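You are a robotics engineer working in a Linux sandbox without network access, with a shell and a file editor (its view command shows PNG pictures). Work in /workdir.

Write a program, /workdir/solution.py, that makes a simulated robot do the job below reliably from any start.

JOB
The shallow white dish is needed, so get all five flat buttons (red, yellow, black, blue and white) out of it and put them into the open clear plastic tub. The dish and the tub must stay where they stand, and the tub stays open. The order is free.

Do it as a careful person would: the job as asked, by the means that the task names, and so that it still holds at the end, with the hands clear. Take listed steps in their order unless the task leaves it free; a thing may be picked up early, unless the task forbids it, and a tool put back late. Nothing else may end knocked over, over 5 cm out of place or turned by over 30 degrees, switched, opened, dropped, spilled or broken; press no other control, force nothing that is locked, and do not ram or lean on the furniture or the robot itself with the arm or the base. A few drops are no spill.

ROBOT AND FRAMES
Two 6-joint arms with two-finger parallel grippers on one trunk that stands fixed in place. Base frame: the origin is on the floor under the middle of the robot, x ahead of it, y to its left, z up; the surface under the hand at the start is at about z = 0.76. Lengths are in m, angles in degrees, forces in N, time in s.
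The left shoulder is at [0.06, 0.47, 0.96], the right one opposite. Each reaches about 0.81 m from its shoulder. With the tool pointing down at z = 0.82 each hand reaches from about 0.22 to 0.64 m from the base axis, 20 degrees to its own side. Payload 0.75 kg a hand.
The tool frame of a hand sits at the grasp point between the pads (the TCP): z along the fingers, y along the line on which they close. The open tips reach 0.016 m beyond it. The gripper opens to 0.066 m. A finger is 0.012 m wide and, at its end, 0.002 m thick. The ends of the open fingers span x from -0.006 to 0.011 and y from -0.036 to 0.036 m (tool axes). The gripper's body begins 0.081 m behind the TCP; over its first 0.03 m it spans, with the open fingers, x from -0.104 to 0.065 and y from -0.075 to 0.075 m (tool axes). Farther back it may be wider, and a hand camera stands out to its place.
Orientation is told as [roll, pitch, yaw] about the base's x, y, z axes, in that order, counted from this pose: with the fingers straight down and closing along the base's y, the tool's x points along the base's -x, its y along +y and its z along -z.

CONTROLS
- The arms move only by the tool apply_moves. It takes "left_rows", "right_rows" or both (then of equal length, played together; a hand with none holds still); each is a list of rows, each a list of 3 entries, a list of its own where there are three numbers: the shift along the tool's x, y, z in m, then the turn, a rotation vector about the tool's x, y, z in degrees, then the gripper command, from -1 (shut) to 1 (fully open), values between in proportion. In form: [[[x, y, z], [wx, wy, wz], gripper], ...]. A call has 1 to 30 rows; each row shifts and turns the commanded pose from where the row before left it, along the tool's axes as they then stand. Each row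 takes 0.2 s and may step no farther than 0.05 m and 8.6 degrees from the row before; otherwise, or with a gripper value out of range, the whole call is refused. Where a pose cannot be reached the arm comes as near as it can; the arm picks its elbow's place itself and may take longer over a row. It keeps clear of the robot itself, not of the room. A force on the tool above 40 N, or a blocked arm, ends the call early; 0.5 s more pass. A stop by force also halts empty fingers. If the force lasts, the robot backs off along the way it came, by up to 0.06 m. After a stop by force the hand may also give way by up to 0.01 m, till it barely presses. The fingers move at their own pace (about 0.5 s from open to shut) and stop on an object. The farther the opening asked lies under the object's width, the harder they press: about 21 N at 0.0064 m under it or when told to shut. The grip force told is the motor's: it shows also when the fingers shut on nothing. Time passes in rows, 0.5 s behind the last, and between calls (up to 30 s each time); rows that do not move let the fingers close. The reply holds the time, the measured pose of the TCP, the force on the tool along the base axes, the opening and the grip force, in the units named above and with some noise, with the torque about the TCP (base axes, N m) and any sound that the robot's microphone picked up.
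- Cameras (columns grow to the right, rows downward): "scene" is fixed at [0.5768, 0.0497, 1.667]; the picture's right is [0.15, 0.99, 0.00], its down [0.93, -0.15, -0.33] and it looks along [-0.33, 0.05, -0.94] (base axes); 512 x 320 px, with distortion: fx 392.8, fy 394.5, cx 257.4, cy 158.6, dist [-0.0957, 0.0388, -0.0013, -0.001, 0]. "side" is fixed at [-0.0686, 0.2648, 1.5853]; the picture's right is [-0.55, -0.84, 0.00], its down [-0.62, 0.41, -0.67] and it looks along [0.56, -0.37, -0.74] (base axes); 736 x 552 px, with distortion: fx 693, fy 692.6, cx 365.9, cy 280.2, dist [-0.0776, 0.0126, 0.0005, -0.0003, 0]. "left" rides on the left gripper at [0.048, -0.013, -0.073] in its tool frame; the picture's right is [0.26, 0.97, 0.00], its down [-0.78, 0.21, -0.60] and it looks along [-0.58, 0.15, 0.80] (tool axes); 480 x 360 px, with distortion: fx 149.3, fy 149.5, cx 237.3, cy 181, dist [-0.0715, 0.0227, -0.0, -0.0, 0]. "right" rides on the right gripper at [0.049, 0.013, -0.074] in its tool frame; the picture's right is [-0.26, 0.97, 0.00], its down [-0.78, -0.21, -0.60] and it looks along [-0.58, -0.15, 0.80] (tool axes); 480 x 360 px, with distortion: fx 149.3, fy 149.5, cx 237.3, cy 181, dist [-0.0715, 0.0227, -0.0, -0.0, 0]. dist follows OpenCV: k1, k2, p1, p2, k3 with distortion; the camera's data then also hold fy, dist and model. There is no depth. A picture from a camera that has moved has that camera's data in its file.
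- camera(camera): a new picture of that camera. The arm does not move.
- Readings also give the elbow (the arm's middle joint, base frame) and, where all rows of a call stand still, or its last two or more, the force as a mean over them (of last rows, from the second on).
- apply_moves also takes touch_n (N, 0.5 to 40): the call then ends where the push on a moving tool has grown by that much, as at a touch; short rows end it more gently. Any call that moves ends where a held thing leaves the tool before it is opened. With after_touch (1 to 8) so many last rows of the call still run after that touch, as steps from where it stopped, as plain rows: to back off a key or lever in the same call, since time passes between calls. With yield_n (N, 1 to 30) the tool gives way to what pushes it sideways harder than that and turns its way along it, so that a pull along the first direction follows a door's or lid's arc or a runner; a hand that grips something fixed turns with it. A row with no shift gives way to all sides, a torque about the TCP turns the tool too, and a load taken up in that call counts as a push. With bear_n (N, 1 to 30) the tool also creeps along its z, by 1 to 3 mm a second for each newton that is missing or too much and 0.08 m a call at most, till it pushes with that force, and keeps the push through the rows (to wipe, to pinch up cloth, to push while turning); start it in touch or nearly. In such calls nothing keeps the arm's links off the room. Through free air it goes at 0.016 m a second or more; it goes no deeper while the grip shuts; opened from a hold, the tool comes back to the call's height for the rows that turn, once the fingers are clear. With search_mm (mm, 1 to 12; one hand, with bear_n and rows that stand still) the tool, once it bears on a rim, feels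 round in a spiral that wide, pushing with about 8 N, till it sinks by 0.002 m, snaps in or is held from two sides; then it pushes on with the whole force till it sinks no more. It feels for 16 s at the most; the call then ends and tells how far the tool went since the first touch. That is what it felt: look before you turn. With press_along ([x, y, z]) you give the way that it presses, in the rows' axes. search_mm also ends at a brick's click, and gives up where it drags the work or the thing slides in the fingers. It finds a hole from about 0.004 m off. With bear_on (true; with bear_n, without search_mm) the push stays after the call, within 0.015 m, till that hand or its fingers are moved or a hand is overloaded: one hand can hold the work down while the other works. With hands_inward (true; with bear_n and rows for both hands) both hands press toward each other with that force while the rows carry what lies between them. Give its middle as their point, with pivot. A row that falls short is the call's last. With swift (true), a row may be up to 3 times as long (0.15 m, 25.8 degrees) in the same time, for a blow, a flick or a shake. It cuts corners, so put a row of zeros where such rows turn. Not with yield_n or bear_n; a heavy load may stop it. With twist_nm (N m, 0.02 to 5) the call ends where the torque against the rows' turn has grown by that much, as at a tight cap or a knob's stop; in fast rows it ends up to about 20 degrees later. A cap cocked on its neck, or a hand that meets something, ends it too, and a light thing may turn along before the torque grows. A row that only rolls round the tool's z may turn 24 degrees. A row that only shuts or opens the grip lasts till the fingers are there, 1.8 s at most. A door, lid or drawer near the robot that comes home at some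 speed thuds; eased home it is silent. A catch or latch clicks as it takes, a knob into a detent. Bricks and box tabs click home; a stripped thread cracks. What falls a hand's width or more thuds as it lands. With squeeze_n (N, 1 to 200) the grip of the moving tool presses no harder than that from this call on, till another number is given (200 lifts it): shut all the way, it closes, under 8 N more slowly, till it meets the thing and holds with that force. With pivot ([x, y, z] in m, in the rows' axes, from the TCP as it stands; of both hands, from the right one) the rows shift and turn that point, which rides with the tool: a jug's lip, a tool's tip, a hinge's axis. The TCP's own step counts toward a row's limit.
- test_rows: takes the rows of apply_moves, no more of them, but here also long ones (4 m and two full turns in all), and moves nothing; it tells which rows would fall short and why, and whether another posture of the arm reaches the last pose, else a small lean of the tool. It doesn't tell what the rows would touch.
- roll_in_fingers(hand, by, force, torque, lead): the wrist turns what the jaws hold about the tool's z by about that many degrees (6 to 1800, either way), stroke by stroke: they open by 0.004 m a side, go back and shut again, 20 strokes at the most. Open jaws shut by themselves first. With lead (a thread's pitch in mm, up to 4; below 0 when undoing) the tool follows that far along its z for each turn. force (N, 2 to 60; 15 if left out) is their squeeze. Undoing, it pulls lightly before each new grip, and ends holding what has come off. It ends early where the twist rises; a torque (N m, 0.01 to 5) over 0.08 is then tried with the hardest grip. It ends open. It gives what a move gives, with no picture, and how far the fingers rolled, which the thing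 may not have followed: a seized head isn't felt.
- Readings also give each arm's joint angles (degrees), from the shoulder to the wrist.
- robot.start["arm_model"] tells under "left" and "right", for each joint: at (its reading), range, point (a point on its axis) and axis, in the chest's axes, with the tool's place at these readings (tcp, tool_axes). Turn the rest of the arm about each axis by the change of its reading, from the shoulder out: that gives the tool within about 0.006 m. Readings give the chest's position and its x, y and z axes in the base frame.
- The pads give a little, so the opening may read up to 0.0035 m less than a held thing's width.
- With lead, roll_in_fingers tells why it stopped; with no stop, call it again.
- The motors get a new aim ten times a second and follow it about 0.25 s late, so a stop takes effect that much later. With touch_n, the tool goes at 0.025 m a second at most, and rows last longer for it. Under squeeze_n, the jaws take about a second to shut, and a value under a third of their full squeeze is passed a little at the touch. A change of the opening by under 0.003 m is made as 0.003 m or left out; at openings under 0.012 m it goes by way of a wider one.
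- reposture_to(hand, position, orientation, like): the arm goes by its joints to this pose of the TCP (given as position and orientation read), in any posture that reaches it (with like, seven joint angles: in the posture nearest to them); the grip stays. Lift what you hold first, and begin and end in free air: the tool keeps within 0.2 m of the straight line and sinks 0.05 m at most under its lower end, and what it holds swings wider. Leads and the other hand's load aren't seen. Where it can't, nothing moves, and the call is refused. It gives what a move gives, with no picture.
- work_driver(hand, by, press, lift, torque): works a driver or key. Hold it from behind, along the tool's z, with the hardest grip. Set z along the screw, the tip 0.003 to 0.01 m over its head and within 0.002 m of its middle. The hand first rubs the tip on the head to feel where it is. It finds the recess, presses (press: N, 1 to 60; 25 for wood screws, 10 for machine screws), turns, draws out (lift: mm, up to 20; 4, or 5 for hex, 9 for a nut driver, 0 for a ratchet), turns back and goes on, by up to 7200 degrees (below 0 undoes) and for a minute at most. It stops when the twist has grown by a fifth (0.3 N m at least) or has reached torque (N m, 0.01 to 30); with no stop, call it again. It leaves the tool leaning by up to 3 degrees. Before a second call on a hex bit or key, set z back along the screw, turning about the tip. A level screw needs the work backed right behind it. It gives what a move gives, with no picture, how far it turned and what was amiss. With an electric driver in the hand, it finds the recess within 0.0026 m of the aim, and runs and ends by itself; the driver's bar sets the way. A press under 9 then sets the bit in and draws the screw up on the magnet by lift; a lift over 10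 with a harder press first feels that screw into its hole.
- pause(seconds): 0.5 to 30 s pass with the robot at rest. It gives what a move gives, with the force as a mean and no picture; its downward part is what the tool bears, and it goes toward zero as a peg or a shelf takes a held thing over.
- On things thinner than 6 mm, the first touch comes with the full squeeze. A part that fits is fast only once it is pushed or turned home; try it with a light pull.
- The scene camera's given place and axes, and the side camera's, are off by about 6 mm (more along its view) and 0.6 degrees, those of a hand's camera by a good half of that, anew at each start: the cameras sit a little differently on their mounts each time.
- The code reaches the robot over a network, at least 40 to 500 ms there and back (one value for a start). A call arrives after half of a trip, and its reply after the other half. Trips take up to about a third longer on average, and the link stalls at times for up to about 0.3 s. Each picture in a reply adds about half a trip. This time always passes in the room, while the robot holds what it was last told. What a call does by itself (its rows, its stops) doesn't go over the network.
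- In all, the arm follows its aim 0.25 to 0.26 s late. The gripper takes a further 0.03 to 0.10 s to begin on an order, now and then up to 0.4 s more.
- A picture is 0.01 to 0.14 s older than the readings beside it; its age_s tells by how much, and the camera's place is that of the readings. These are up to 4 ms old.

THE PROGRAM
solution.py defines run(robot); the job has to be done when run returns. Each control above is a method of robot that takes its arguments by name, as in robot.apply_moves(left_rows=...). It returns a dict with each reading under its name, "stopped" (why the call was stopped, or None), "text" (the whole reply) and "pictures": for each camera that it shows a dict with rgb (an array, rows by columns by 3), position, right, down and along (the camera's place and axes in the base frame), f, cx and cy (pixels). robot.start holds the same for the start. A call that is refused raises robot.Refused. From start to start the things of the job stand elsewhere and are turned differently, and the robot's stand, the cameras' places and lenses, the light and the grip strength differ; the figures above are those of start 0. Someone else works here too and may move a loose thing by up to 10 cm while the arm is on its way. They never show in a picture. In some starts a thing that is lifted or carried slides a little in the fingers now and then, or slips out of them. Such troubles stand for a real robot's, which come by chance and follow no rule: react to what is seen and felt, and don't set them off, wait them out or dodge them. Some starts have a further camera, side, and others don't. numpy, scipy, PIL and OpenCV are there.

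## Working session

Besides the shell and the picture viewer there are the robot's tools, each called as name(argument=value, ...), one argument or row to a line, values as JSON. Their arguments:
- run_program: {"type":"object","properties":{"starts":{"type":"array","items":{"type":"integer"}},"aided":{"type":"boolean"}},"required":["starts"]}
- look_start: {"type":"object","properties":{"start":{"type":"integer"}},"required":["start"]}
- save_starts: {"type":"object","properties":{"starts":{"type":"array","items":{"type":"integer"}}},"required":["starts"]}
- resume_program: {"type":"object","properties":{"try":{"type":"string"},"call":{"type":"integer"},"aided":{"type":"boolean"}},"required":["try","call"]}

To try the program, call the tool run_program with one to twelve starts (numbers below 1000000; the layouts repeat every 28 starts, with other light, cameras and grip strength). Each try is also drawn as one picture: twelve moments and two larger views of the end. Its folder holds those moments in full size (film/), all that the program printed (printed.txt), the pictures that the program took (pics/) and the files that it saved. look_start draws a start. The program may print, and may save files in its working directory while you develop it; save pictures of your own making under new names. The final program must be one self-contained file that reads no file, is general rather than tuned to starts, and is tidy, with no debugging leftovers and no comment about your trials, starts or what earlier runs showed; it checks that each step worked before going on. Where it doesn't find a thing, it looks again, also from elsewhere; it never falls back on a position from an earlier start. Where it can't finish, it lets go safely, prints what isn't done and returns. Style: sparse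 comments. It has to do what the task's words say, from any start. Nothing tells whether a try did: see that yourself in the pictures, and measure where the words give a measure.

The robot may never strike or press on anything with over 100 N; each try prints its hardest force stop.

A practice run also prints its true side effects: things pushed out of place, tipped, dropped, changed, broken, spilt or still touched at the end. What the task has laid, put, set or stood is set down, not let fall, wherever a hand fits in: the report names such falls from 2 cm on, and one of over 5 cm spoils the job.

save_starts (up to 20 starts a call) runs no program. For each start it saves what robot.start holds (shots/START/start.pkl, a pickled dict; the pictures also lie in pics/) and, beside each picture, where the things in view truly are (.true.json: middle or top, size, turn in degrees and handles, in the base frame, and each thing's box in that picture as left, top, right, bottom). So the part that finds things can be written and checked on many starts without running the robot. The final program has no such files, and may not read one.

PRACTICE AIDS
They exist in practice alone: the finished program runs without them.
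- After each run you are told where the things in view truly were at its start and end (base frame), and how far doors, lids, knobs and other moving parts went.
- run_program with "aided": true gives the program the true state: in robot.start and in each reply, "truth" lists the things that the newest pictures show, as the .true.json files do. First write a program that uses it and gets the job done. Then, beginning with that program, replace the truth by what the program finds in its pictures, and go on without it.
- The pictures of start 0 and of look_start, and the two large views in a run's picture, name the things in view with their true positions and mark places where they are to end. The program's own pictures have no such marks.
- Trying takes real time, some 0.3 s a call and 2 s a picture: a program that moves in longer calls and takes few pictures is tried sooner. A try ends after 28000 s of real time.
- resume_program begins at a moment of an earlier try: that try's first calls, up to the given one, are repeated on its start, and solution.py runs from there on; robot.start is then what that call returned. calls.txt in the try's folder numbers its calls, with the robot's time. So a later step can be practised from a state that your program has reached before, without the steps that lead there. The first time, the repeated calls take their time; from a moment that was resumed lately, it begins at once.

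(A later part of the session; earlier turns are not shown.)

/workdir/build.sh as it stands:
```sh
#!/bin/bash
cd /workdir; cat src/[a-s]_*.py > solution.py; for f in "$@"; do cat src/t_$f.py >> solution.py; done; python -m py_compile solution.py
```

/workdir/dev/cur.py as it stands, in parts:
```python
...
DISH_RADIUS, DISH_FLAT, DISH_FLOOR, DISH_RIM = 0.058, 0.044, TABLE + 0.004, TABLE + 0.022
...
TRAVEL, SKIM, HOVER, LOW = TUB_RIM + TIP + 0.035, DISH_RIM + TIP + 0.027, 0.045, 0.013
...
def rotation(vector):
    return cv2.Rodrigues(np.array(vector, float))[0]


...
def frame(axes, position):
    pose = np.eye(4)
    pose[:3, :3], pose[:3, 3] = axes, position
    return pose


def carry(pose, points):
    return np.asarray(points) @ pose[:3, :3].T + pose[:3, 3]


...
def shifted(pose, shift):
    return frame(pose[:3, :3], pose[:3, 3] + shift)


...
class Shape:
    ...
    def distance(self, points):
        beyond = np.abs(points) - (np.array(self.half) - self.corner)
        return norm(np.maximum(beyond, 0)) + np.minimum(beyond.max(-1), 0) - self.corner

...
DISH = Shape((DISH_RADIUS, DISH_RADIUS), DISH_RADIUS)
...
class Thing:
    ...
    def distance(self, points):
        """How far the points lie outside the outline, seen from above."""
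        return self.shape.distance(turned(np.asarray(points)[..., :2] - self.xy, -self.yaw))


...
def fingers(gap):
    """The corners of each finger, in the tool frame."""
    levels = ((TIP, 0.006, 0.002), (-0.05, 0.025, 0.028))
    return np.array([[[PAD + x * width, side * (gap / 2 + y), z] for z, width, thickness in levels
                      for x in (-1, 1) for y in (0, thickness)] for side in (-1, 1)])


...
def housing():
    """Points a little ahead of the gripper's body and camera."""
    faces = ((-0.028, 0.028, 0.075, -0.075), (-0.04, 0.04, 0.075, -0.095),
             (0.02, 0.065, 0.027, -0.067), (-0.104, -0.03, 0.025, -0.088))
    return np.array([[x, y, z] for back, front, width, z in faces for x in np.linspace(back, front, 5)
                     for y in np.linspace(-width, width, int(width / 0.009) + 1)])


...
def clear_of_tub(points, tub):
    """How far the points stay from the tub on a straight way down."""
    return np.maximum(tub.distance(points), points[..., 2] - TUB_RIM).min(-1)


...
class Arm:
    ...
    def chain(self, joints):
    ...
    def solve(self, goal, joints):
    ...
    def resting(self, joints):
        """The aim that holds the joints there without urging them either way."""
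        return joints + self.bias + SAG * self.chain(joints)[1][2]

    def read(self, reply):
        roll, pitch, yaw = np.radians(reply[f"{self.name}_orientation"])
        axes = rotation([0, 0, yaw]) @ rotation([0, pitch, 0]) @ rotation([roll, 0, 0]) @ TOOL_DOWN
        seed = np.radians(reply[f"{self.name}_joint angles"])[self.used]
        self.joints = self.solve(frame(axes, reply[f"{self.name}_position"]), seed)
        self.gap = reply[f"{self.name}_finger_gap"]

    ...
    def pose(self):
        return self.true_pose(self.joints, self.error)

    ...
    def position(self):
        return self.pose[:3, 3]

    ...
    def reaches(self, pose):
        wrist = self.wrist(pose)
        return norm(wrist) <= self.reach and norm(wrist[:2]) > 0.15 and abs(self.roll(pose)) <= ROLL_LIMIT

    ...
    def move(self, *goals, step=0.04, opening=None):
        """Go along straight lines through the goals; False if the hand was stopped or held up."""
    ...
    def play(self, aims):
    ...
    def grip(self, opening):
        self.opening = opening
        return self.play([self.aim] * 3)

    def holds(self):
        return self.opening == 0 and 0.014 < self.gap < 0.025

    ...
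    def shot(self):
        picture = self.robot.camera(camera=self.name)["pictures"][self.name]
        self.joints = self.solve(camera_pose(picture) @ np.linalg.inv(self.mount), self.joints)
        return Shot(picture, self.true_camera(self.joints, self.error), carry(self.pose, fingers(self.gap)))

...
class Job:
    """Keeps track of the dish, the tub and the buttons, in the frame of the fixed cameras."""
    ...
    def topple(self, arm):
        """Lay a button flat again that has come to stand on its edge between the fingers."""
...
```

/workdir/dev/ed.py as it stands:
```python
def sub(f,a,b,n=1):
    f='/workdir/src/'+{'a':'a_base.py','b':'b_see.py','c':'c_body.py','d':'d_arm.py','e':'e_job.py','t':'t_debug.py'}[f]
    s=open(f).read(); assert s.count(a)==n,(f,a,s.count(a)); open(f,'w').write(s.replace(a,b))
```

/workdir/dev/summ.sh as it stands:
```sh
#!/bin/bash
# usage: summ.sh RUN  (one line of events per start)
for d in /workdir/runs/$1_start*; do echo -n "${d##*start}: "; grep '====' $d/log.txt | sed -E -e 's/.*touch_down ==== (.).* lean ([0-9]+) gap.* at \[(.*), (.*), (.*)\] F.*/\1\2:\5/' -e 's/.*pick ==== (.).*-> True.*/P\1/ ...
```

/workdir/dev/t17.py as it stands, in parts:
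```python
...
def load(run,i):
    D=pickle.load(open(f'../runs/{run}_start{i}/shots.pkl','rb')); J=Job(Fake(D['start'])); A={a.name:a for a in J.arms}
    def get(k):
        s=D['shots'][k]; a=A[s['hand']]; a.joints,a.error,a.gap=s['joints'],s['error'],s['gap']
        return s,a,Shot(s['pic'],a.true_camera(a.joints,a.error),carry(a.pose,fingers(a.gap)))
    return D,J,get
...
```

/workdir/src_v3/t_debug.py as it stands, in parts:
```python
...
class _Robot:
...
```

```bash
cd /workdir; grep -n -B14 -A6 "gap 2.5" runs/019_start86/log.txt | cut -c1-200; head -50 runs/019_start86/calls.txt | cut -c1-120 | tail -22
```

```text
31-[32 c18] look white[407.9, 127.5]0.49 red[374.5, 97.9]0.97 yellow[396.8, 81.9]0.97 blue[382.9, 124.4]0.97
32-[32 c19] check_tub past the arm [381.1, -206.7] 0.91 0.994 
33-[34 c20] move l to [384.8, 125.9, 793.0] yaw 38 lean 0 err [0.7, -0.4, -0.6] rot [-0.1, -0.1, 0.1] gap 28.0 F [1.1, -3.8, 5.8]  
34-[34 c21] shot 6
35-[34 c21] calibrate l n24 j [0.0, 0.1, -0.3, 0.7, 0.7, -1.3] s [18.1, 3.5, -1.8, -7.3, 2.4, 0.6] [-0.4, -0.2, 0.0] rms 0.39
36-[34 c21] look white[409.5, 125.1]0.53 blue[382.8, 124.5]0.96 red[375.4, 98.4]0.96 yellow[397.0, 81.9]0.97
37-[36 c22] move l to [384.8, 126.0, 789.0] yaw 38 lean 0 err [0.0, 0.3, -0.7] rot [0.1, 0.0, 0.2] gap 28.0 F [1.4, -1.9, 5.5]  
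38-[37 c23] move l to [384.8, 126.3, 784.5] yaw 38 lean 0 err [-0.7, 0.9, 0.1] rot [0.0, -0.0, 0.0] gap 28.0 F [1.9, -0.4, 5.1]  
39-[38 c24] play 1 z [383.4, 127.6, 781.7]
40-[39 c25] play 1 z [383.3, 127.8, 780.5]
41-[40 c26] play 1 z [383.9, 127.1, 780.3]
42-[41 c27] play 1 z [384.4, 126.6, 779.9]
43-[42 c28] play 1 z [383.1, 126.4, 778.3]
44-[42 c28] touch_down ==== True lean 0 gap 28 at [-1.7, 0.4, -1.7] F [-4.5, 4.5, 4.8]
45:[43 c29] grip l gap 2.5 at [383.5, 126.9, 778.1] 27.2 F [-3.1, 3.8, 4.0] 
46-[45 c30] grip l gap 27.4 at [383.0, 127.2, 778.0] 0.0 F [-4.7, 4.1, 0.0] 
47-[47 c31] move l to [383.0, 127.2, 825.0] yaw 37 lean 0 err [1.4, -2.6, -1.0] rot [-0.3, -0.1, -0.1] gap 27.4 F [0.2, -1.2, -9.4]  
48-[47 c31] pick ==== left ('blue',) -> False tub [381.1, -206.6] 0.89 0.993 done [] lying ['black', 'blue', 'red', 'white', 'yellow'] holds False
49-[50 c32] move l to [280.0, 400.0, 1000.0] yaw 0 lean 0 err [-0.1, 2.9, 1.4] rot [-0.3, -0.2, 0.0] gap 27.4 F [13.5, -4.9, 2.0]  
50-[50 c33] survey True dish [395.8, 105.0] tub [381.1, -206.7] 0.89 cpu 9 wall 139
51-[56 c34] move l to [375.3, 96.1, 927.0] yaw -75 lean 0 err [-4.8, -2.6, -2.4] rot [0.3, -0.2, -0.0] gap 27.4 F [-11.5, 15.9, -2.6]  
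29 42.9 s apply_moves
30 44.8 s apply_moves
31 46.6 s apply_moves
32 49.6 s apply_moves
33 49.7 s camera
34 55.6 s apply_moves
35 55.8 s camera
36 57.9 s apply_moves
37 58.1 s camera
38 58.9 s camera
39 60.4 s apply_moves
40 60.5 s camera
41 62.7 s apply_moves
42 63.9 s apply_moves
43 64.7 s apply_moves
44 65.5 s apply_moves
45 66.4 s apply_moves
46 67.2 s apply_moves
47 68.0 s apply_moves
48 68.8 s apply_moves
49 69.6 s apply_moves
50 70.5 s apply_moves
```

```bash
cd /workdir; python - <<'E'
import pickle,numpy as np
d=pickle.load(open('runs/019_start86/shots.pkl','rb'))
s=d['start']; s={k:v for k,v in s.items() if k not in('truth','text')}
s['pictures']={k:{q:(np.asarray(w).tolist() if q!='rgb' else None) for q,w in p.items()} for k,p in s['pictures'].items()}
err=d['shots'][6]['error'].tolist()
open('src/t_top.py','w').write(f'''

OLD = {s!r}
def run(robot):
    r = _Robot(robot); r.start = OLD
    job = Job(r); arm = job.arms[1]; arm.error = np.array({err!r}); arm.read(robot.start); arm.aim = arm.resting(arm.joints); arm.opening = 0
    job.dish = Thing(DISH, np.array([0.3958, 0.105]), DISH_RIM)
    print(arm.gap, arm.position)
    job.topple(arm)
    arm.shot()
    print(_T['truth'])
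''')
E
./build.sh debug top; head -c 600 src/t_top.py
```

```text
OLD = {'stopped': None, 'time': 0.0, 'left_position': [0.2604, 0.1276, 1.1033], 'left_orientation': [0.5, 0.3, -0.1], 'left_force': [-0.9, 0.2, -0.8], 'left_ft_torque': [-0.02, -0.02, 0.03], 'left_finger_gap': 0.0659, 'left_grasp_force': 0.0, 'left_joint angles': [59.6, 8.7, 0.0, 70.7, 0.0, 101.3, 59.5], 'left_elbow': [0.1131, 0.3802, 1.2479], 'right_position': [0.2775, -0.0837, 1.0614], 'right_orientation': [-0.7, 0.4, 0.1], 'right_force': [-0.6, -0.7, 0.2], 'right_ft_torque': [0.01, -0.07, -0.01], 'right_finger_gap': 0.0659, 'right_grasp_force': 0.1, 'right_joint angles': [60.6, 17.7, 0.0,
```

resume_program(
  try="019_start86",
  call=29,
  aided=true,
)

```text
start 86: the program ran to its end; ended at 49 s after 4 calls; force stops 0; side effects: none; picture: runs/021_start86/film.png
truly, at the start (base frame, m): button middle [0.38, 0.077, 0.766], turned -90.0 degrees; plastic tub middle [0.368, -0.209, 0.818], turned 32.0 degrees; button middle [0.358, 0.093, 0.766], turned -90.0 degrees; button middle [0.402, 0.093, 0.766], turned -90.0 degrees; button middle [0.366, 0.119, 0.766], turned -90.0 degrees; button middle [0.394, 0.119, 0.766], turned -90.0 degrees; button dish middle [0.38, 0.1, 0.772], turned -90.0 degrees; sewing thread middle [0.535, -0.218, 0.76]
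truly, at the end (base frame, m): button middle [0.38, 0.077, 0.766], turned -90.0 degrees; plastic tub middle [0.368, -0.209, 0.818], turned 32.0 degrees; button middle [0.358, 0.093, 0.766], turned -90.0 degrees; button middle [0.402, 0.093, 0.766], turned -90.0 degrees; button middle [0.367, 0.116, 0.775], turned -143.0 degrees; button middle [0.394, 0.119, 0.766], turned -90.0 degrees; button dish middle [0.38, 0.1, 0.772], turned -90.0 degrees; pair of shorts middle [0.617, 0.004, 0.766], its own corners [[0.539, 0.137, 0.761], [0.525, 0.141, 0.761], [0.555, -0.221, 0.762], [0.505, -0.098, 0.762]], 56% lying open; wrist strap middle [0.526, -0.38, 0.762]; sewing thread middle [0.535, -0.218, 0.76]; charging cable plug middle [0.575, -0.398, 0.763], turned -54.0 degrees; power bank middle [0.611, -0.465, 0.772], turned -101.0 degrees
0.0025 [0.38330584 0.12698445 0.77841561]
[{'name': 'button', 'centre': [0.38, 0.077, 0.766], 'size': [0.022, 0.021, 0.004], 'yaw': -90.0, 'tilt': 0, 'foot_top_z': [0.764, 0.768]}, {'name': 'plastic tub', 'centre': [0.368, -0.209, 0.818], 'size': [0.112, 0.12, 0.116], 'yaw': 32.0, 'tilt': 0, 'foot_top_z': [0.76, 0.876]}, {'name': 'button', 'centre': [0.358, 0.093, 0.766], 'size': [0.022, 0.021, 0.004], 'yaw': -90.0, 'tilt': 0, 'foot_top_z': [0.764, 0.768]}, {'name': 'button', 'centre': [0.402, 0.093, 0.766], 'size': [0.022, 0.021, 0.004], 'yaw': -90.0, 'tilt': 0, 'foot_top_z': [0.764, 0.768]}, {'name': 'button', 'centre': [0.367, 0.116, 0.775], 'size': [0.022, 0.021, 0.004], 'yaw': -143.0, 'tilt': 90, 'foot_top_z': [0.759, 0.79]}, {'name': 'button', 'centre': [0.394, 0.119, 0.766], 'size': [0.022, 0.021, 0.004], 'yaw': -90.0, 'tilt': 0, 'foot_top_z': [0.764, 0.768]}, {'name': 'button dish', 'centre': [0.38, 0.1, 0.772], 'size': [0.116,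 0.113, 0.023], 'yaw': -90.0, 'tilt': 0, 'foot_top_z': [0.76, 0.783]}, {'name': 'pair of shorts', 'centre': [0.617, 0.004, 0.766], 'corners': [[0.664, 0.255, 0.763], [0.6, 0.205, 0.766], [0.555, -0.221, 0.762], [0.682, -0.214, 0.761]], 'top_z': 0.782, 'own_corners': [[0.539, 0.137, 0.761], [0.525, 0.141, 0.761], [0.555, -0.221, 0.762], [0.505, -0.098, 0.762]], 'lies_open': 0.56}, {'name': 'wrist strap', 'centre': [0.526, -0.38, 0.762], 'corners': [[0.541, -0.416, 0.762], [0.524, -0.338, 0.762], [0.516, -0.34, 0.762], [0.527, -0.418, 0.762]], 'top_z': 0.762}, {'name': 'sewing thread', 'centre': [0.535, -0.218, 0.76], 'corners': [[0.593, -0.359, 0.76], [0.487, -0.074, 0.76], [0.487, -0.074, 0.76], [0.593, -0.359, 0.76]], 'top_z': 0.76}, {'name': 'charging cable plug', 'centre': [0.575, -0.398, 0.763], 'size': [0.011, 0.006, 0.03], 'yaw': -54.0, 'tilt': 90, 'foot_top_z': [0.76, 0.766]}, {'name': 'power bank', 'centre': [0.611, -0.465, 0.772], 'size': [0.072, 0.024, 0.162], 'yaw': -101.0, 'tilt': 90, 'foot_top_z': [0.76, 0.784]}]
```

```bash
cd /workdir; cat runs/021_start86/log.txt | cut -c1-220; ls runs/021_start86 runs/021_start86/pics runs/021_start86/film; python - <<'E'
import pickle
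d=pickle.load(open('runs/019_start86/shots.pkl','rb'))
print([(t['centre'],t['yaw'],t['tilt']) for t in d['shots'][7]['truth'] if t['name']=='button'])
E
```

```text
[0 c0] ==== TRUE plastic tub [368.0, -209.0, 818.0] 32.0 0
[0 c0] ==== TRUE button dish [380.0, 100.0, 772.0] -90.0 0
[45 c1] grip l gap 13.4 at [382.9, 127.2, 778.4] 0.0 F [-2.8, 2.8, -1.5] 
[47 c2] move l to [391.4, 116.0, 787.4] yaw 37 lean 0 err [-1.9, 3.0, -8.7] rot [0.6, 0.6, -0.0] gap 13.4 F [-11.5, 13.6, 3.7] ==== FAIL 
[49 c3] move l to [389.5, 119.1, 825.0] yaw 37 lean 1 err [-2.7, 1.8, -10.0] rot [1.0, 1.0, -0.1] gap 13.4 F [-0.3, 0.6, -8.9] ==== FAIL 
[49 c4] shot 0
runs/021_start86:
calls.txt
film
film.png
log.txt
pics
printed.txt
solution.py

runs/021_start86/film:
00_0s.png
01_5s.png
02_11s.png
03_11s.png
04_18s.png
05_25s.png
06_32s.png
07_37s.png
08_43s.png
09_43s.png
10_49s.png
11_49s.png

runs/021_start86/pics:
042_left.json
042_left.png
[([0.38, 0.077, 0.766], -90.0, 0), ([0.358, 0.093, 0.766], -90.0, 0), ([0.402, 0.093, 0.766], -90.0, 0), ([0.363, 0.122, 0.775], -144.0, 90), ([0.394, 0.119, 0.766], -90.0, 0)]
```

```bash
cd /workdir/dev; python - <<'E'
from ed import sub
sub('e','''        raised = shifted(arm.pose, [0, 0, 0.009])
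        aside = max((shifted(raised, side * 0.014 * raised[:3, 1]) for side in (-1, 1)),
                    key=lambda pose: abs(self.dish.distance(pose[:3, 3])))
        arm.move(raised, aside, step=0.004)
        arm.lift(SKIM)
''','''        arm.rise(0.007)
        sides = (shifted(arm.pose, side * 0.015 * arm.pose[:3, 1]) for side in (-1, 1))
        arm.move(max(sides, key=lambda pose: abs(self.dish.distance(pose[:3, 3]))), step=0.004)
        arm.lift(SKIM)
''')
sub('d','''    def lift(self, height):''','''    def rise(self, height):
        """Go up by small steps till the hand has truly come that far."""
        level = self.position[2] + height
        for _ in range(15):
            if self.position[2] < level:
                self.play([self.solve(shifted(self.chain(self.aim)[0], [0, 0, 0.003]), self.aim)])

    def lift(self, height):''')
E
cd ..; ./build.sh debug top
```

```text
(no output)
```

resume_program(
  try="019_start86",
  call=29,
  aided=true,
)

```text
start 86: the program ran to its end; ended at 56 s after 13 calls; force stops 0; side effects: none; picture: runs/022_start86/film.png
truly, at the start (base frame, m): button middle [0.38, 0.077, 0.766], turned -90.0 degrees; plastic tub middle [0.368, -0.209, 0.818], turned 32.0 degrees; button middle [0.358, 0.093, 0.766], turned -90.0 degrees; button middle [0.402, 0.093, 0.766], turned -90.0 degrees; button middle [0.366, 0.119, 0.766], turned -90.0 degrees; button middle [0.394, 0.119, 0.766], turned -90.0 degrees; button dish middle [0.38, 0.1, 0.772], turned -90.0 degrees; sewing thread middle [0.535, -0.218, 0.76]
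truly, at the end (base frame, m): button middle [0.382, 0.074, 0.766], turned -90.0 degrees; plastic tub middle [0.368, -0.209, 0.818], turned 32.0 degrees; button middle [0.36, 0.09, 0.766], turned -90.0 degrees; button middle [0.403, 0.09, 0.766], turned -90.0 degrees; button middle [0.363, 0.121, 0.775], turned -143.0 degrees; button middle [0.396, 0.116, 0.766], turned -90.0 degrees; button dish middle [0.382, 0.097, 0.772], turned -90.0 degrees; pair of shorts middle [0.617, 0.004, 0.766], its own corners [[0.539, 0.137, 0.761], [0.525, 0.141, 0.761], [0.555, -0.221, 0.762], [0.505, -0.098, 0.762]], 56% lying open; wrist strap middle [0.526, -0.38, 0.762]; charging cable plug middle [0.575, -0.398, 0.763], turned -54.0 degrees; sewing thread middle [0.535, -0.218, 0.76]; power bank middle [0.611, -0.465, 0.772], turned -101.0 degrees
0.0025 [0.38330584 0.12698445 0.77841561]
[{'name': 'button', 'centre': [0.382, 0.074, 0.766], 'size': [0.022, 0.021, 0.004], 'yaw': -90.0, 'tilt': 0, 'foot_top_z': [0.764, 0.768]}, {'name': 'plastic tub', 'centre': [0.368, -0.209, 0.818], 'size': [0.112, 0.12, 0.116], 'yaw': 32.0, 'tilt': 0, 'foot_top_z': [0.76, 0.876]}, {'name': 'button', 'centre': [0.36, 0.09, 0.766], 'size': [0.022, 0.021, 0.004], 'yaw': -90.0, 'tilt': 0, 'foot_top_z': [0.764, 0.768]}, {'name': 'button', 'centre': [0.403, 0.09, 0.766], 'size': [0.022, 0.021, 0.004], 'yaw': -90.0, 'tilt': 0, 'foot_top_z': [0.764, 0.768]}, {'name': 'button', 'centre': [0.363, 0.121, 0.775], 'size': [0.022, 0.021, 0.004], 'yaw': -143.0, 'tilt': 90, 'foot_top_z': [0.76, 0.79]}, {'name': 'button', 'centre': [0.396, 0.116, 0.766], 'size': [0.022, 0.021, 0.004], 'yaw': -90.0, 'tilt': 0, 'foot_top_z': [0.764, 0.768]}, {'name': 'button dish', 'centre': [0.382, 0.097, 0.772], 'size': [0.116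, 0.113, 0.023], 'yaw': -90.0, 'tilt': 0, 'foot_top_z': [0.76, 0.783]}, {'name': 'pair of shorts', 'centre': [0.617, 0.004, 0.766], 'corners': [[0.664, 0.255, 0.763], [0.6, 0.205, 0.766], [0.555, -0.221, 0.762], [0.682, -0.214, 0.761]], 'top_z': 0.782, 'own_corners': [[0.539, 0.137, 0.761], [0.525, 0.141, 0.761], [0.555, -0.221, 0.762], [0.505, -0.098, 0.762]], 'lies_open': 0.56}, {'name': 'wrist strap', 'centre': [0.526, -0.38, 0.762], 'corners': [[0.541, -0.416, 0.762], [0.524, -0.338, 0.762], [0.516, -0.34, 0.762], [0.527, -0.418, 0.762]], 'top_z': 0.762}, {'name': 'charging cable plug', 'centre': [0.575, -0.398, 0.763], 'size': [0.011, 0.006, 0.03], 'yaw': -54.0, 'tilt': 90, 'foot_top_z': [0.76, 0.766]}, {'name': 'sewing thread', 'centre': [0.535, -0.218, 0.76], 'corners': [[0.593, -0.359, 0.76], [0.487, -0.074, 0.76], [0.487, -0.074, 0.76], [0.593, -0.359, 0.76]], 'top_z': 0.76}, {'name': 'power bank', 'centre': [0.611, -0.465, 0.772], 'size': [0.072, 0.024, 0.162], 'yaw': -101.0, 'tilt': 90, 'foot_top_z': [0.76, 0.784]}]
```

```bash
cd /workdir; cat runs/022_start86/log.txt | cut -c1-220
```

```text
[0 c0] ==== TRUE plastic tub [368.0, -209.0, 818.0] 32.0 0
[0 c0] ==== TRUE button dish [380.0, 100.0, 772.0] -90.0 0
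[45 c1] grip l gap 13.4 at [382.9, 127.2, 778.4] 0.0 F [-2.8, 2.8, -1.5] 
[46 c2] play 1 z [382.8, 127.5, 778.5]
[47 c3] play 1 z [382.3, 127.9, 778.5]
[48 c4] play 1 z [381.0, 129.3, 778.4]
[48 c5] play 1 z [380.6, 129.9, 779.1]
[49 c6] play 1 z [379.6, 130.8, 779.3]
[50 c7] play 1 z [378.9, 131.7, 779.3]
[51 c8] play 1 z [378.4, 132.3, 779.7]
[52 c9] play 1 z [377.6, 132.6, 782.0]
[52 c10] play 1 z [377.6, 132.6, 785.8]
[54 c11] move l to [386.7, 120.7, 785.1] yaw 37 lean 3 err [-3.1, 3.3, -7.3] rot [0.9, 0.8, 0.2] gap 13.2 F [-11.3, 13.5, 5.6] ==== FAIL 
[56 c12] move l to [383.6, 124.0, 825.0] yaw 37 lean 4 err [-2.7, 2.0, -11.0] rot [1.1, 0.9, -0.1] gap 13.4 F [0.1, 0.2, -9.4] ==== FAIL 
[56 c13] ==== TRUE button dish [382.0, 97.0, 772.0] -90.0 0
[56 c13] shot 0
```

```bash
cd /workdir/dev; python - <<'E'
from ed import sub
sub('e','''        """Lay a button flat again that has come to stand on its edge between the fingers."""
        arm.grip(0.014)
        arm.rise(0.007)
        sides = (shifted(arm.pose, side * 0.015 * arm.pose[:3, 1]) for side in (-1, 1))
        arm.move(max(sides, key=lambda pose: abs(self.dish.distance(pose[:3, 3]))), step=0.004)
        arm.lift(SKIM)
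''','''        """Tip over a button that the fingers have caught on edge, so that it lies flat once they open."""
        raised = shifted(arm.pose, [0, 0, 0.015])
        tipped = [raised @ frame(rotation([angle, 0, 0]), 0) for angle in np.radians([-22, 22])]
        rooms = [clear_of_tub(carry(pose, housing()), self.tub) + 0.02 * arm.reaches(pose) for pose in tipped]
        arm.move(raised, tipped[np.argmax(rooms)], step=0.005)
''')
sub('d','''    def rise(self, height):
        """Go up by small steps till the hand has truly come that far."""
        level = self.position[2] + height
        for _ in range(15):
            if self.position[2] < level:
                self.play([self.solve(shifted(self.chain(self.aim)[0], [0, 0, 0.003]), self.aim)])

''','')
sub('e','''        if 0.001 < arm.gap < 0.01:
            self.topple(arm)
            return False
        if arm.holds():
            arm.lift(SKIM)
''','''        if arm.holds():
            arm.lift(SKIM)
        elif 0.001 < arm.gap < 0.006:
            self.topple(arm)
''')
E
cd ..; sed -i 's/^    job.topple(arm)/    job.tub = Thing(TUB, np.array([0.381, -0.2067]), TUB_RIM, 0.56); job.topple(arm); arm.grip(0.03); arm.lift(SKIM)/; s/print(_T\[.truth.\])/print([(t["centre"], t["tilt"]) for t in _T["truth"] if t["name"] == "button"])/' src/t_top.py; ./build.sh debug top
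```

```text
(no output)
```

resume_program(
  try="019_start86",
  call=29,
  aided=true,
)

```text
start 86: the program ran to its end; ended at 48 s after 4 calls; force stops 0; side effects: none; picture: runs/023_start86/film.png
truly, at the start (base frame, m): button middle [0.38, 0.077, 0.766], turned -90.0 degrees; plastic tub middle [0.368, -0.209, 0.818], turned 32.0 degrees; button middle [0.358, 0.093, 0.766], turned -90.0 degrees; button middle [0.402, 0.093, 0.766], turned -90.0 degrees; button middle [0.366, 0.119, 0.766], turned -90.0 degrees; button middle [0.394, 0.119, 0.766], turned -90.0 degrees; button dish middle [0.38, 0.1, 0.772], turned -90.0 degrees; sewing thread middle [0.535, -0.218, 0.76]
truly, at the end (base frame, m): button middle [0.377, 0.08, 0.766], turned -90.0 degrees; plastic tub middle [0.368, -0.209, 0.818], turned 32.0 degrees; button middle [0.355, 0.096, 0.766], turned -90.0 degrees; button middle [0.399, 0.096, 0.766], turned -90.0 degrees; button middle [0.36, 0.125, 0.766], turned -90.0 degrees; button middle [0.391, 0.122, 0.766], turned -90.0 degrees; button dish middle [0.377, 0.103, 0.772], turned -90.0 degrees; threaded needle middle [0.491, -0.053, 0.76], turned -9.0 degrees; pair of shorts middle [0.617, 0.004, 0.766], its own corners [[0.539, 0.137, 0.761], [0.525, 0.141, 0.761], [0.555, -0.221, 0.762], [0.505, -0.098, 0.762]], 56% lying open; wrist strap middle [0.526, -0.38, 0.762]; charging cable plug middle [0.575, -0.398, 0.763], turned -54.0 degrees; sewing thread middle [0.535, -0.218, 0.76]; power bank middle [0.611, -0.465, 0.772], turned -101.0 degrees
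0.0025 [0.38330584 0.12698445 0.77841561]
[([0.377, 0.08, 0.766], 0), ([0.355, 0.096, 0.766], 0), ([0.399, 0.096, 0.766], 0), ([0.36, 0.125, 0.766], 0), ([0.391, 0.122, 0.766], 0)]
```

```bash
cd /workdir; cat runs/023_start86/log.txt | cut -c1-220
```

```text
[0 c0] ==== TRUE plastic tub [368.0, -209.0, 818.0] 32.0 0
[0 c0] ==== TRUE button dish [380.0, 100.0, 772.0] -90.0 0
[45 c1] move l to [383.3, 127.0, 793.4] yaw 37 lean 22 err [-2.4, 2.0, -9.3] rot [0.6, 0.8, 0.2] gap 2.5 F [10.6, -11.7, -8.9] ==== FAIL 
[47 c2] grip l gap 30.5 at [381.4, 128.8, 785.4] 0.1 F [7.6, -9.5, -8.0] 
[48 c3] move l to [381.4, 128.8, 825.0] yaw 38 lean 21 err [-3.1, 3.4, -7.0] rot [0.8, 0.7, 0.2] gap 30.5 F [-0.3, 0.2, -10.3] ==== FAIL 
[48 c4] ==== TRUE button dish [377.0, 103.0, 772.0] -90.0 0
[48 c4] shot 0
```

```bash
cd /workdir; rm src/t_top.py; ./build.sh debug
```

```text
(no output)
```

run_program(
  starts=[86,112,113,115,116,119,121,123,126,131,135,139],
  aided=true,
)

```text
start 86: the program ran to its end; ended at 470 s after 332 calls; force stops 0; side effects: none; picture: runs/024_start86/film.png
truly, at the start (base frame, m): button middle [0.38, 0.077, 0.766], turned -90.0 degrees; plastic tub middle [0.368, -0.209, 0.818], turned 32.0 degrees; button middle [0.358, 0.093, 0.766], turned -90.0 degrees; button middle [0.402, 0.093, 0.766], turned -90.0 degrees; button middle [0.366, 0.119, 0.766], turned -90.0 degrees; button middle [0.394, 0.119, 0.766], turned -90.0 degrees; button dish middle [0.38, 0.1, 0.772], turned -90.0 degrees; sewing thread middle [0.535, -0.218, 0.76]
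truly, at the end (base frame, m): button middle [0.364, -0.192, 0.777], turned 13.0 degrees; plastic tub middle [0.369, -0.207, 0.818], turned 32.0 degrees; button middle [0.355, -0.193, 0.773], turned -91.0 degrees; button middle [0.357, -0.195, 0.78], turned -87.0 degrees; button middle [0.361, -0.191, 0.766], turned -132.0 degrees; button middle [0.362, -0.193, 0.769], turned 5.0 degrees; wrist strap middle [0.526, -0.38, 0.762]; charging cable plug middle [0.575, -0.398, 0.763], turned -54.0 degrees; button dish middle [0.382, 0.094, 0.772], turned -90.0 degrees; sewing thread middle [0.535, -0.218, 0.76]; power bank middle [0.611, -0.465, 0.772], turned -101.0 degrees
All buttons are in the tub.

start 112: the program ran to its end; ended at 283 s after 157 calls; force stops 0; side effects: none; picture: runs/024_start112/film.png
truly, at the start (base frame, m): button middle [0.43, 0.127, 0.766], turned -90.0 degrees; plastic tub middle [0.383, -0.044, 0.818], turned 152.0 degrees; button middle [0.408, 0.143, 0.766], turned -90.0 degrees; button middle [0.452, 0.143, 0.766], turned -90.0 degrees; button middle [0.416, 0.169, 0.766], turned -90.0 degrees; button middle [0.444, 0.169, 0.766], turned -90.0 degrees; button dish middle [0.43, 0.15, 0.772], turned -90.0 degrees; sewing thread middle [0.585, -0.168, 0.76]
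truly, at the end (base frame, m): button middle [0.389, -0.046, 0.769], turned -3.0 degrees; plastic tub middle [0.383, -0.044, 0.818], turned 152.0 degrees; button middle [0.384, -0.044, 0.766], turned 136.0 degrees; button middle [0.392, -0.05, 0.773], turned 100.0 degrees; button middle [0.388, -0.047, 0.777], turned 87.0 degrees; button middle [0.386, -0.047, 0.78], turned 98.0 degrees; button dish middle [0.426, 0.145, 0.772], turned -90.0 degrees; wrist strap middle [0.576, -0.33, 0.762]; charging cable plug middle [0.625, -0.348, 0.763], turned -54.0 degrees; power bank middle [0.661, -0.415, 0.772], turned -101.0 degrees
All buttons are in the tub.

start 113: the program ran to its end; ended at 466 s after 311 calls; force stops 0; side effects: none; picture: runs/024_start113/film.png
truly, at the start (base frame, m): button middle [0.43, 0.127, 0.766], turned -90.0 degrees; plastic tub middle [0.379, -0.107, 0.818], turned 132.0 degrees; button middle [0.408, 0.143, 0.766], turned -90.0 degrees; button middle [0.452, 0.143, 0.766], turned -90.0 degrees; button middle [0.416, 0.169, 0.766], turned -90.0 degrees; button middle [0.444, 0.169, 0.766], turned -90.0 degrees; button dish middle [0.43, 0.15, 0.772], turned -90.0 degrees; sewing thread middle [0.585, -0.168, 0.76]
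truly, at the end (base frame, m): button middle [0.39, -0.075, 0.768], turned 3.0 degrees; plastic tub middle [0.379, -0.107, 0.818], turned 133.0 degrees; button middle [0.389, -0.097, 0.769], turned -106.0 degrees; button middle [0.392, -0.092, 0.773], turned -79.0 degrees; button middle [0.391, -0.094, 0.766], turned 103.0 degrees; button middle [0.389, -0.096, 0.777], turned -10.0 degrees; button dish middle [0.436, 0.144, 0.772], turned -90.0 degrees; wrist strap middle [0.576, -0.33, 0.762]; charging cable plug middle [0.625, -0.348, 0.763], turned -54.0 degrees; power bank middle [0.661, -0.415, 0.772], turned -101.0 degrees
All buttons are in the tub.

start 115: the program ran to its end; ended at 326 s after 210 calls; force stops 0; side effects: none; picture: runs/024_start115/film.png
truly, at the start (base frame, m): button middle [0.38, -0.023, 0.766], turned -90.0 degrees; plastic tub middle [0.318, -0.183, 0.818], turned -14.0 degrees; button middle [0.358, -0.007, 0.766], turned -90.0 degrees; button middle [0.402, -0.007, 0.766], turned -90.0 degrees; button middle [0.366, 0.019, 0.766], turned -90.0 degrees; button middle [0.394, 0.019, 0.766], turned -90.0 degrees; button dish middle [0.38, 0.0, 0.772], turned -90.0 degrees; threaded needle middle [0.49, -0.153, 0.76], turned -9.0 degrees; sewing thread middle [0.535, -0.318, 0.76]; pair of shorts middle [0.617, -0.096, 0.766], its own corners [[0.539, 0.037, 0.761], [0.525, 0.041, 0.761], [0.555, -0.321, 0.762], [0.505, -0.198, 0.762]], 56% lying open
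truly, at the end (base frame, m): button middle [0.32, -0.171, 0.769], turned -79.0 degrees; plastic tub middle [0.318, -0.182, 0.818], turned -14.0 degrees; button middle [0.322, -0.168, 0.766], turned -126.0 degrees; button middle [0.321, -0.172, 0.773], turned -157.0 degrees; button middle [0.322, -0.169, 0.777], turned 77.0 degrees; button middle [0.309, -0.191, 0.766], turned 118.0 degrees; wrist strap middle [0.526, -0.48, 0.762]; sewing thread middle [0.535, -0.318, 0.76]; charging cable plug middle [0.575, -0.498, 0.763], turned -54.0 degrees; threaded needle middle [0.49, -0.153, 0.76], turned -9.0 degrees; power bank middle [0.611, -0.565, 0.772], turned -101.0 degrees; handwritten list middle [0.644, 0.427, 0.76], its own corners [[0.517, 0.441, 0.76], [0.588, 0.312, 0.76], [0.772, 0.412, 0.76], [0.701, 0.542, 0.76]], 100% lying open
All buttons are in the tub.

start 116: the program ran to its end; ended at 242 s after 137 calls; force stops 0; side effects: none; picture: runs/024_start116/film.png
truly, at the start (base frame, m): button middle [0.43, 0.127, 0.766], turned -90.0 degrees; plastic tub middle [0.406, -0.053, 0.818], turned 52.0 degrees; button middle [0.408, 0.143, 0.766], turned -90.0 degrees; button middle [0.452, 0.143, 0.766], turned -90.0 degrees; button middle [0.416, 0.169, 0.766], turned -90.0 degrees; button middle [0.444, 0.169, 0.766], turned -90.0 degrees; button dish middle [0.43, 0.15, 0.772], turned -90.0 degrees
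truly, at the end (base frame, m): button middle [0.417, -0.052, 0.769], turned 72.0 degrees; plastic tub middle [0.406, -0.053, 0.818], turned 52.0 degrees; button middle [0.419, -0.053, 0.766], turned 36.0 degrees; button middle [0.418, -0.055, 0.773], turned 2.0 degrees; button middle [0.425, -0.045, 0.78], turned -20.0 degrees; button middle [0.421, -0.052, 0.777], turned -72.0 degrees; button dish middle [0.443, 0.145, 0.772], turned -91.0 degrees; wrist strap middle [0.576, -0.33, 0.762]; charging cable plug middle [0.625, -0.348, 0.763], turned -54.0 degrees
All buttons are in the tub.

start 119: the program ran to its end; ended at 237 s after 139 calls; force stops 0; side effects: none; picture: runs/024_start119/film.png
truly, at the start (base frame, m): button middle [0.43, 0.127, 0.766], turned -90.0 degrees; plastic tub middle [0.305, -0.032, 0.818], turned 55.0 degrees; button middle [0.408, 0.143, 0.766], turned -90.0 degrees; button middle [0.452, 0.143, 0.766], turned -90.0 degrees; button middle [0.416, 0.169, 0.766], turned -90.0 degrees; button middle [0.444, 0.169, 0.766], turned -90.0 degrees; button dish middle [0.43, 0.15, 0.772], turned -90.0 degrees; threaded needle middle [0.541, -0.003, 0.76], turned -9.0 degrees
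truly, at the end (base frame, m): button middle [0.321, -0.048, 0.777], turned -51.0 degrees; plastic tub middle [0.308, -0.038, 0.818], turned 55.0 degrees; button middle [0.323, -0.049, 0.773], turned -119.0 degrees; button middle [0.321, -0.046, 0.78], turned -88.0 degrees; button middle [0.32, -0.045, 0.766], turned -163.0 degrees; button middle [0.324, -0.049, 0.769], turned -14.0 degrees; button dish middle [0.435, 0.149, 0.772], turned -90.0 degrees; wrist strap middle [0.576, -0.33, 0.762]; charging cable plug middle [0.625, -0.348, 0.763], turned -54.0 degrees; power bank middle [0.661, -0.415, 0.772], turned -101.0 degrees
All buttons are in the tub.

start 121: the program ran to its end; ended at 480 s after 318 calls; force stops 0; side effects: none; picture: runs/024_start121/film.png
truly, at the start (base frame, m): button middle [0.43, 0.027, 0.766], turned -90.0 degrees; plastic tub middle [0.442, -0.102, 0.818], turned -52.0 degrees; button middle [0.408, 0.043, 0.766], turned -90.0 degrees; button middle [0.452, 0.043, 0.766], turned -90.0 degrees; button middle [0.416, 0.069, 0.766], turned -90.0 degrees; button middle [0.444, 0.069, 0.766], turned -90.0 degrees; button dish middle [0.43, 0.05, 0.772], turned -90.0 degrees; threaded needle middle [0.54, -0.103, 0.76], turned -9.0 degrees
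truly, at the end (base frame, m): button middle [0.456, -0.092, 0.78], turned 56.0 degrees; plastic tub middle [0.442, -0.101, 0.818], turned -52.0 degrees; button middle [0.456, -0.089, 0.773], turned -176.0 degrees; button middle [0.452, -0.091, 0.777], turned 117.0 degrees; button middle [0.458, -0.089, 0.766], turned 143.0 degrees; button middle [0.457, -0.09, 0.769], turned 85.0 degrees; wrist strap middle [0.576, -0.43, 0.762]; sewing thread middle [0.585, -0.268, 0.76]; charging cable plug middle [0.625, -0.448, 0.763], turned -54.0 degrees
All buttons are in the tub.

start 123: the program ran to its end; ended at 236 s after 139 calls; force stops 0; side effects: none; picture: runs/024_start123/film.png
truly, at the start (base frame, m): button middle [0.38, 0.077, 0.766], turned -90.0 degrees; plastic tub middle [0.397, -0.061, 0.818], turned -178.0 degrees; button middle [0.358, 0.093, 0.766], turned -90.0 degrees; button middle [0.402, 0.093, 0.766], turned -90.0 degrees; button middle [0.366, 0.119, 0.766], turned -90.0 degrees; button middle [0.394, 0.119, 0.766], turned -90.0 degrees; button dish middle [0.38, 0.1, 0.772], turned -90.0 degrees; sewing thread middle [0.535, -0.218, 0.76]
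truly, at the end (base frame, m): button middle [0.397, -0.048, 0.766], turned 49.0 degrees; plastic tub middle [0.398, -0.062, 0.818], turned -178.0 degrees; button middle [0.39, -0.07, 0.766], turned -11.0 degrees; button middle [0.384, -0.072, 0.773], turned 94.0 degrees; button middle [0.392, -0.094, 0.766], turned 138.0 degrees; button middle [0.386, -0.067, 0.769], turned 16.0 degrees; wrist strap middle [0.526, -0.38, 0.762]; charging cable plug middle [0.575, -0.398, 0.763], turned -54.0 degrees; sewing thread middle [0.535, -0.218, 0.76]; button dish middle [0.388, 0.096, 0.772], turned -91.0 degrees; power bank middle [0.611, -0.465, 0.772], turned -101.0 degrees
All buttons are in the tub.

start 126: the program ran to its end; ended at 502 s after 310 calls; force stops 0; side effects: none; picture: runs/024_start126/film.png
truly, at the start (base frame, m): button middle [0.43, 0.127, 0.766], turned -90.0 degrees; plastic tub middle [0.416, -0.081, 0.818], turned 164.0 degrees; button middle [0.408, 0.143, 0.766], turned -90.0 degrees; button middle [0.452, 0.143, 0.766], turned -90.0 degrees; button middle [0.416, 0.169, 0.766], turned -90.0 degrees; button middle [0.444, 0.169, 0.766], turned -90.0 degrees; button dish middle [0.43, 0.15, 0.772], turned -90.0 degrees; sewing thread middle [0.585, -0.168, 0.76]
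truly, at the end (base frame, m): button middle [0.423, -0.065, 0.773], turned -50.0 degrees; plastic tub middle [0.417, -0.081, 0.818], turned 164.0 degrees; button middle [0.422, -0.066, 0.766], turned 57.0 degrees; button middle [0.42, -0.068, 0.777], turned 152.0 degrees; button middle [0.424, -0.07, 0.769], turned -117.0 degrees; button middle [0.422, -0.063, 0.78], turned -67.0 degrees; button dish middle [0.431, 0.151, 0.772], turned -90.0 degrees; wrist strap middle [0.576, -0.33, 0.762]; charging cable plug middle [0.625, -0.348, 0.763], turned -54.0 degrees
All buttons are in the tub.

start 131: the program ran to its end; ended at 471 s after 308 calls; force stops 0; side effects: none; picture: runs/024_start131/film.png
truly, at the start (base frame, m): button middle [0.48, 0.177, 0.766], turned -90.0 degrees; plastic tub middle [0.454, -0.102, 0.818], turned -57.0 degrees; button middle [0.458, 0.193, 0.766], turned -90.0 degrees; button middle [0.502, 0.193, 0.766], turned -90.0 degrees; button middle [0.466, 0.219, 0.766], turned -90.0 degrees; button middle [0.494, 0.219, 0.766], turned -90.0 degrees; button dish middle [0.48, 0.2, 0.772], turned -90.0 degrees
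truly, at the end (base frame, m): button middle [0.462, -0.092, 0.773], turned -124.0 degrees; plastic tub middle [0.454, -0.101, 0.818], turned -56.0 degrees; button middle [0.466, -0.093, 0.769], turned 107.0 degrees; button middle [0.467, -0.092, 0.777], turned -171.0 degrees; button middle [0.468, -0.091, 0.766], turned 85.0 degrees; button middle [0.467, -0.093, 0.78], turned 113.0 degrees; button dish middle [0.483, 0.196, 0.772], turned -90.0 degrees; wrist strap middle [0.626, -0.28, 0.762]
All buttons are in the tub.

start 135: the program ran to its end; ended at 426 s after 310 calls; force stops 0; side effects: none; picture: runs/024_start135/film.png
truly, at the start (base frame, m): button middle [0.38, 0.077, 0.766], turned -90.0 degrees; plastic tub middle [0.371, -0.105, 0.818], turned -119.0 degrees; button middle [0.358, 0.093, 0.766], turned -90.0 degrees; button middle [0.402, 0.093, 0.766], turned -90.0 degrees; button middle [0.366, 0.119, 0.766], turned -90.0 degrees; button middle [0.394, 0.119, 0.766], turned -90.0 degrees; button dish middle [0.38, 0.1, 0.772], turned -90.0 degrees; threaded needle middle [0.491, -0.053, 0.76], turned -9.0 degrees; sewing thread middle [0.535, -0.218, 0.76]
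truly, at the end (base frame, m): button middle [0.382, -0.11, 0.773], turned 15.0 degrees; plastic tub middle [0.371, -0.105, 0.818], turned -119.0 degrees; button middle [0.383, -0.109, 0.769], turned 102.0 degrees; button middle [0.385, -0.109, 0.777], turned 124.0 degrees; button middle [0.383, -0.11, 0.766], turned 53.0 degrees; button middle [0.389, -0.105, 0.78], turned -151.0 degrees; wrist strap middle [0.526, -0.38, 0.762]; button dish middle [0.382, 0.092, 0.772], turned -90.0 degrees; charging cable plug middle [0.575, -0.398, 0.763], turned -54.0 degrees; sewing thread middle [0.535, -0.218, 0.76]; power bank middle [0.611, -0.465, 0.772], turned -101.0 degrees
All buttons are in the tub.

start 139: the program ran to its end; ended at 457 s after 291 calls; force stops 0; side effects: none; picture: runs/024_start139/film.png
truly, at the start (base frame, m): button middle [0.43, 0.027, 0.766], turned -90.0 degrees; plastic tub middle [0.453, -0.173, 0.818], turned 12.0 degrees; button middle [0.408, 0.043, 0.766], turned -90.0 degrees; button middle [0.452, 0.043, 0.766], turned -90.0 degrees; button middle [0.416, 0.069, 0.766], turned -90.0 degrees; button middle [0.444, 0.069, 0.766], turned -90.0 degrees; button dish middle [0.43, 0.05, 0.772], turned -90.0 degrees
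truly, at the end (base frame, m): button middle [0.453, -0.161, 0.773], turned -52.0 degrees; plastic tub middle [0.453, -0.172, 0.818], turned 12.0 degrees; button middle [0.448, -0.161, 0.769], turned -94.0 degrees; button middle [0.448, -0.158, 0.777], turned -78.0 degrees; button middle [0.45, -0.157, 0.766], turned -154.0 degrees; button middle [0.451, -0.157, 0.78], turned -2.0 degrees; wrist strap middle [0.576, -0.43, 0.762]; sewing thread middle [0.585, -0.268, 0.76]; charging cable plug middle [0.625, -0.448, 0.763], turned -54.0 degrees
All buttons are in the tub.
```

```bash
cd /workdir; dev/summ.sh 024
```

```text
112: tub(383,-44) dish(430,150) search cl T0:0.9 Pl dish(424,148) D T0:-0.2 Pl dish(427,147) D T0:0.1 Pl NODELIVER D T0:0.1 Pl D MISSl-white T0:-0.1 Pl dish(426,145) D 
113: tub(379,-107) dish(430,150) search cl T0:-0.1 Pl T0:-0.0 dish(434,145) S cr T0:1.4 Pr D T0:-0.3 Pl T0:-0.1 S T0:0.1 HELD Pr D T0:0.1 Pl T0:-0.1 S T0:0.0 Pr D T0:0.1 Pl T0:0.0 S T0:-0.0 Pr D T0:0.1 Pl T0:0.1 dish(436,144) S T0:0.2 Pr D 
115: tub(318,-183) dish(380,0) search cr NOTUB MISSr-blue BLIND T0:-1.0 Pr D BLIND T0:-0.1 Pr D BLIND T0:-0.1 Pr dish(376,-2) D BLIND T10:-0.1 Pr SLIP D search BLIND T25:-0.1 Pr D cl T0:0.2 HELD Pl T0:0.2 dish(375,-4) S T0:0.1 Pr D 
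116: tub(406,-53) dish(430,150) search cl T0:0.5 Pl dish(437,150) D T10:0.3 Pl dish(439,149) D T0:-0.2 Pl D T0:0.2 Pl dish(443,145) D T0:-0.1 Pl D 
119: tub(305,-32) dish(430,150) search cl T0:6.9 Pl D T0:0.9 Pl dish(432,149) tub(307,-35) D T0:0.6 Pl tub(308,-37) D MISSl-black T0:0.3 Pl dish(434,148) D T0:0.1 Pl D 
121: tub(442,-102) dish(430,50) search cl T0:-3.0 Pl T0:-0.5 S cr T0:-1.6 Pr D T0:0.2 Pl T0:-0.6 S T0:0.0 Pr D T10:-0.3 Pl T0:0.0 dish(430,48) S T0:0.2 Pr D T5:-0.2 HELD Pl HELD NOSET T0:-0.3 HELD S T0:0.1 Pr D T20:-0.3 HELD Pl T0:-0.3 S T0:0.2 Pr D 
123: tub(397,-61) dish(380,100) search cl T0:1.3 Pl dish(386,101) D T0:0.4 Pl D T10:-0.3 Pl dish(387,99) D T0:0.3 Pl D T0:0.2 Pl dish(388,96) D 
126: tub(416,-81) dish(430,150) search cl T0:2.3 Pl T5:-0.0 S cr T5:-1.0 Pr D T0:0.1 Pl T0:0.2 S T10:-0.4 Pr D T0:0.0 Pl T0:0.5 S T0:0.2 Pr D T0:0.4 Pl T0:0.1 dish(432,151) S T0:0.0 HELD Pr D T0:0.1 Pl T0:0.1 S T0:-0.1 Pr D 
131: tub(454,-102) dish(480,200) search cl T0:1.6 Pl T0:0.0 dish(485,195) S cr T0:0.6 Pr D T0:0.0 Pl T0:-0.2 dish(484,193) S T0:0.1 Pr D T0:0.1 Pl T0:-0.3 dish(482,195) S T0:-0.1 Pr D T0:0.0 Pl T0:-0.4 S T0:0.0 Pr D T0:0.3 Pl T0:-0.3 S T0:0.0 Pr D 
135: tub(371,-105) dish(380,100) search cl T0:-2.9 Pl T0:-1.3 dish(382,97) S cr T0:5.3 Pr D T0:-0.6 Pl T0:-1.1 dish(382,95) S T0:0.4 Pr D T0:-0.5 Pl T0:-1.2 S T0:0.2 Pr D T0:0.0 Pl T0:-0.9 dish(381,93) S T0:0.1 Pr D T0:0.2 Pl T0:-1.0 S T0:0.1 Pr D 
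139: tub(453,-173) dish(430,50) search cl T0:3.8 HELD Pl HELD NOSET dish(432,47) T0:0.3 S cr T0:2.6 Pr D T0:0.3 Pl T0:-0.1 S DISMISS-red MISSr-red search T15:-0.1 Pr D T15:-0.1 Pr dish(433,45) D T10:-0.0 Pl T0:0.9 S T0:0.0 Pr D T0:0.4 Pl T0:-0.3 dish(435,43) S T0:0.3 Pr D 
86: tub(368,-209) dish(380,100) search cl T0:-4.4 Pl T0:-1.7 dish(381,97) S cr T0:-0.9 Pr D T0:-0.5 Pl T0:-1.5 S T0:0.0 Pr D T0:-0.4 Pl T0:-1.1 dish(382,95) S T0:0.0 Pr D T0:-0.2 Pl T0:-1.0 S T0:-0.1 Pr D T0:-0.2 HELD Pl T0:-1.1 S T0:-0.1 Pr tub(369,-207) D 
```

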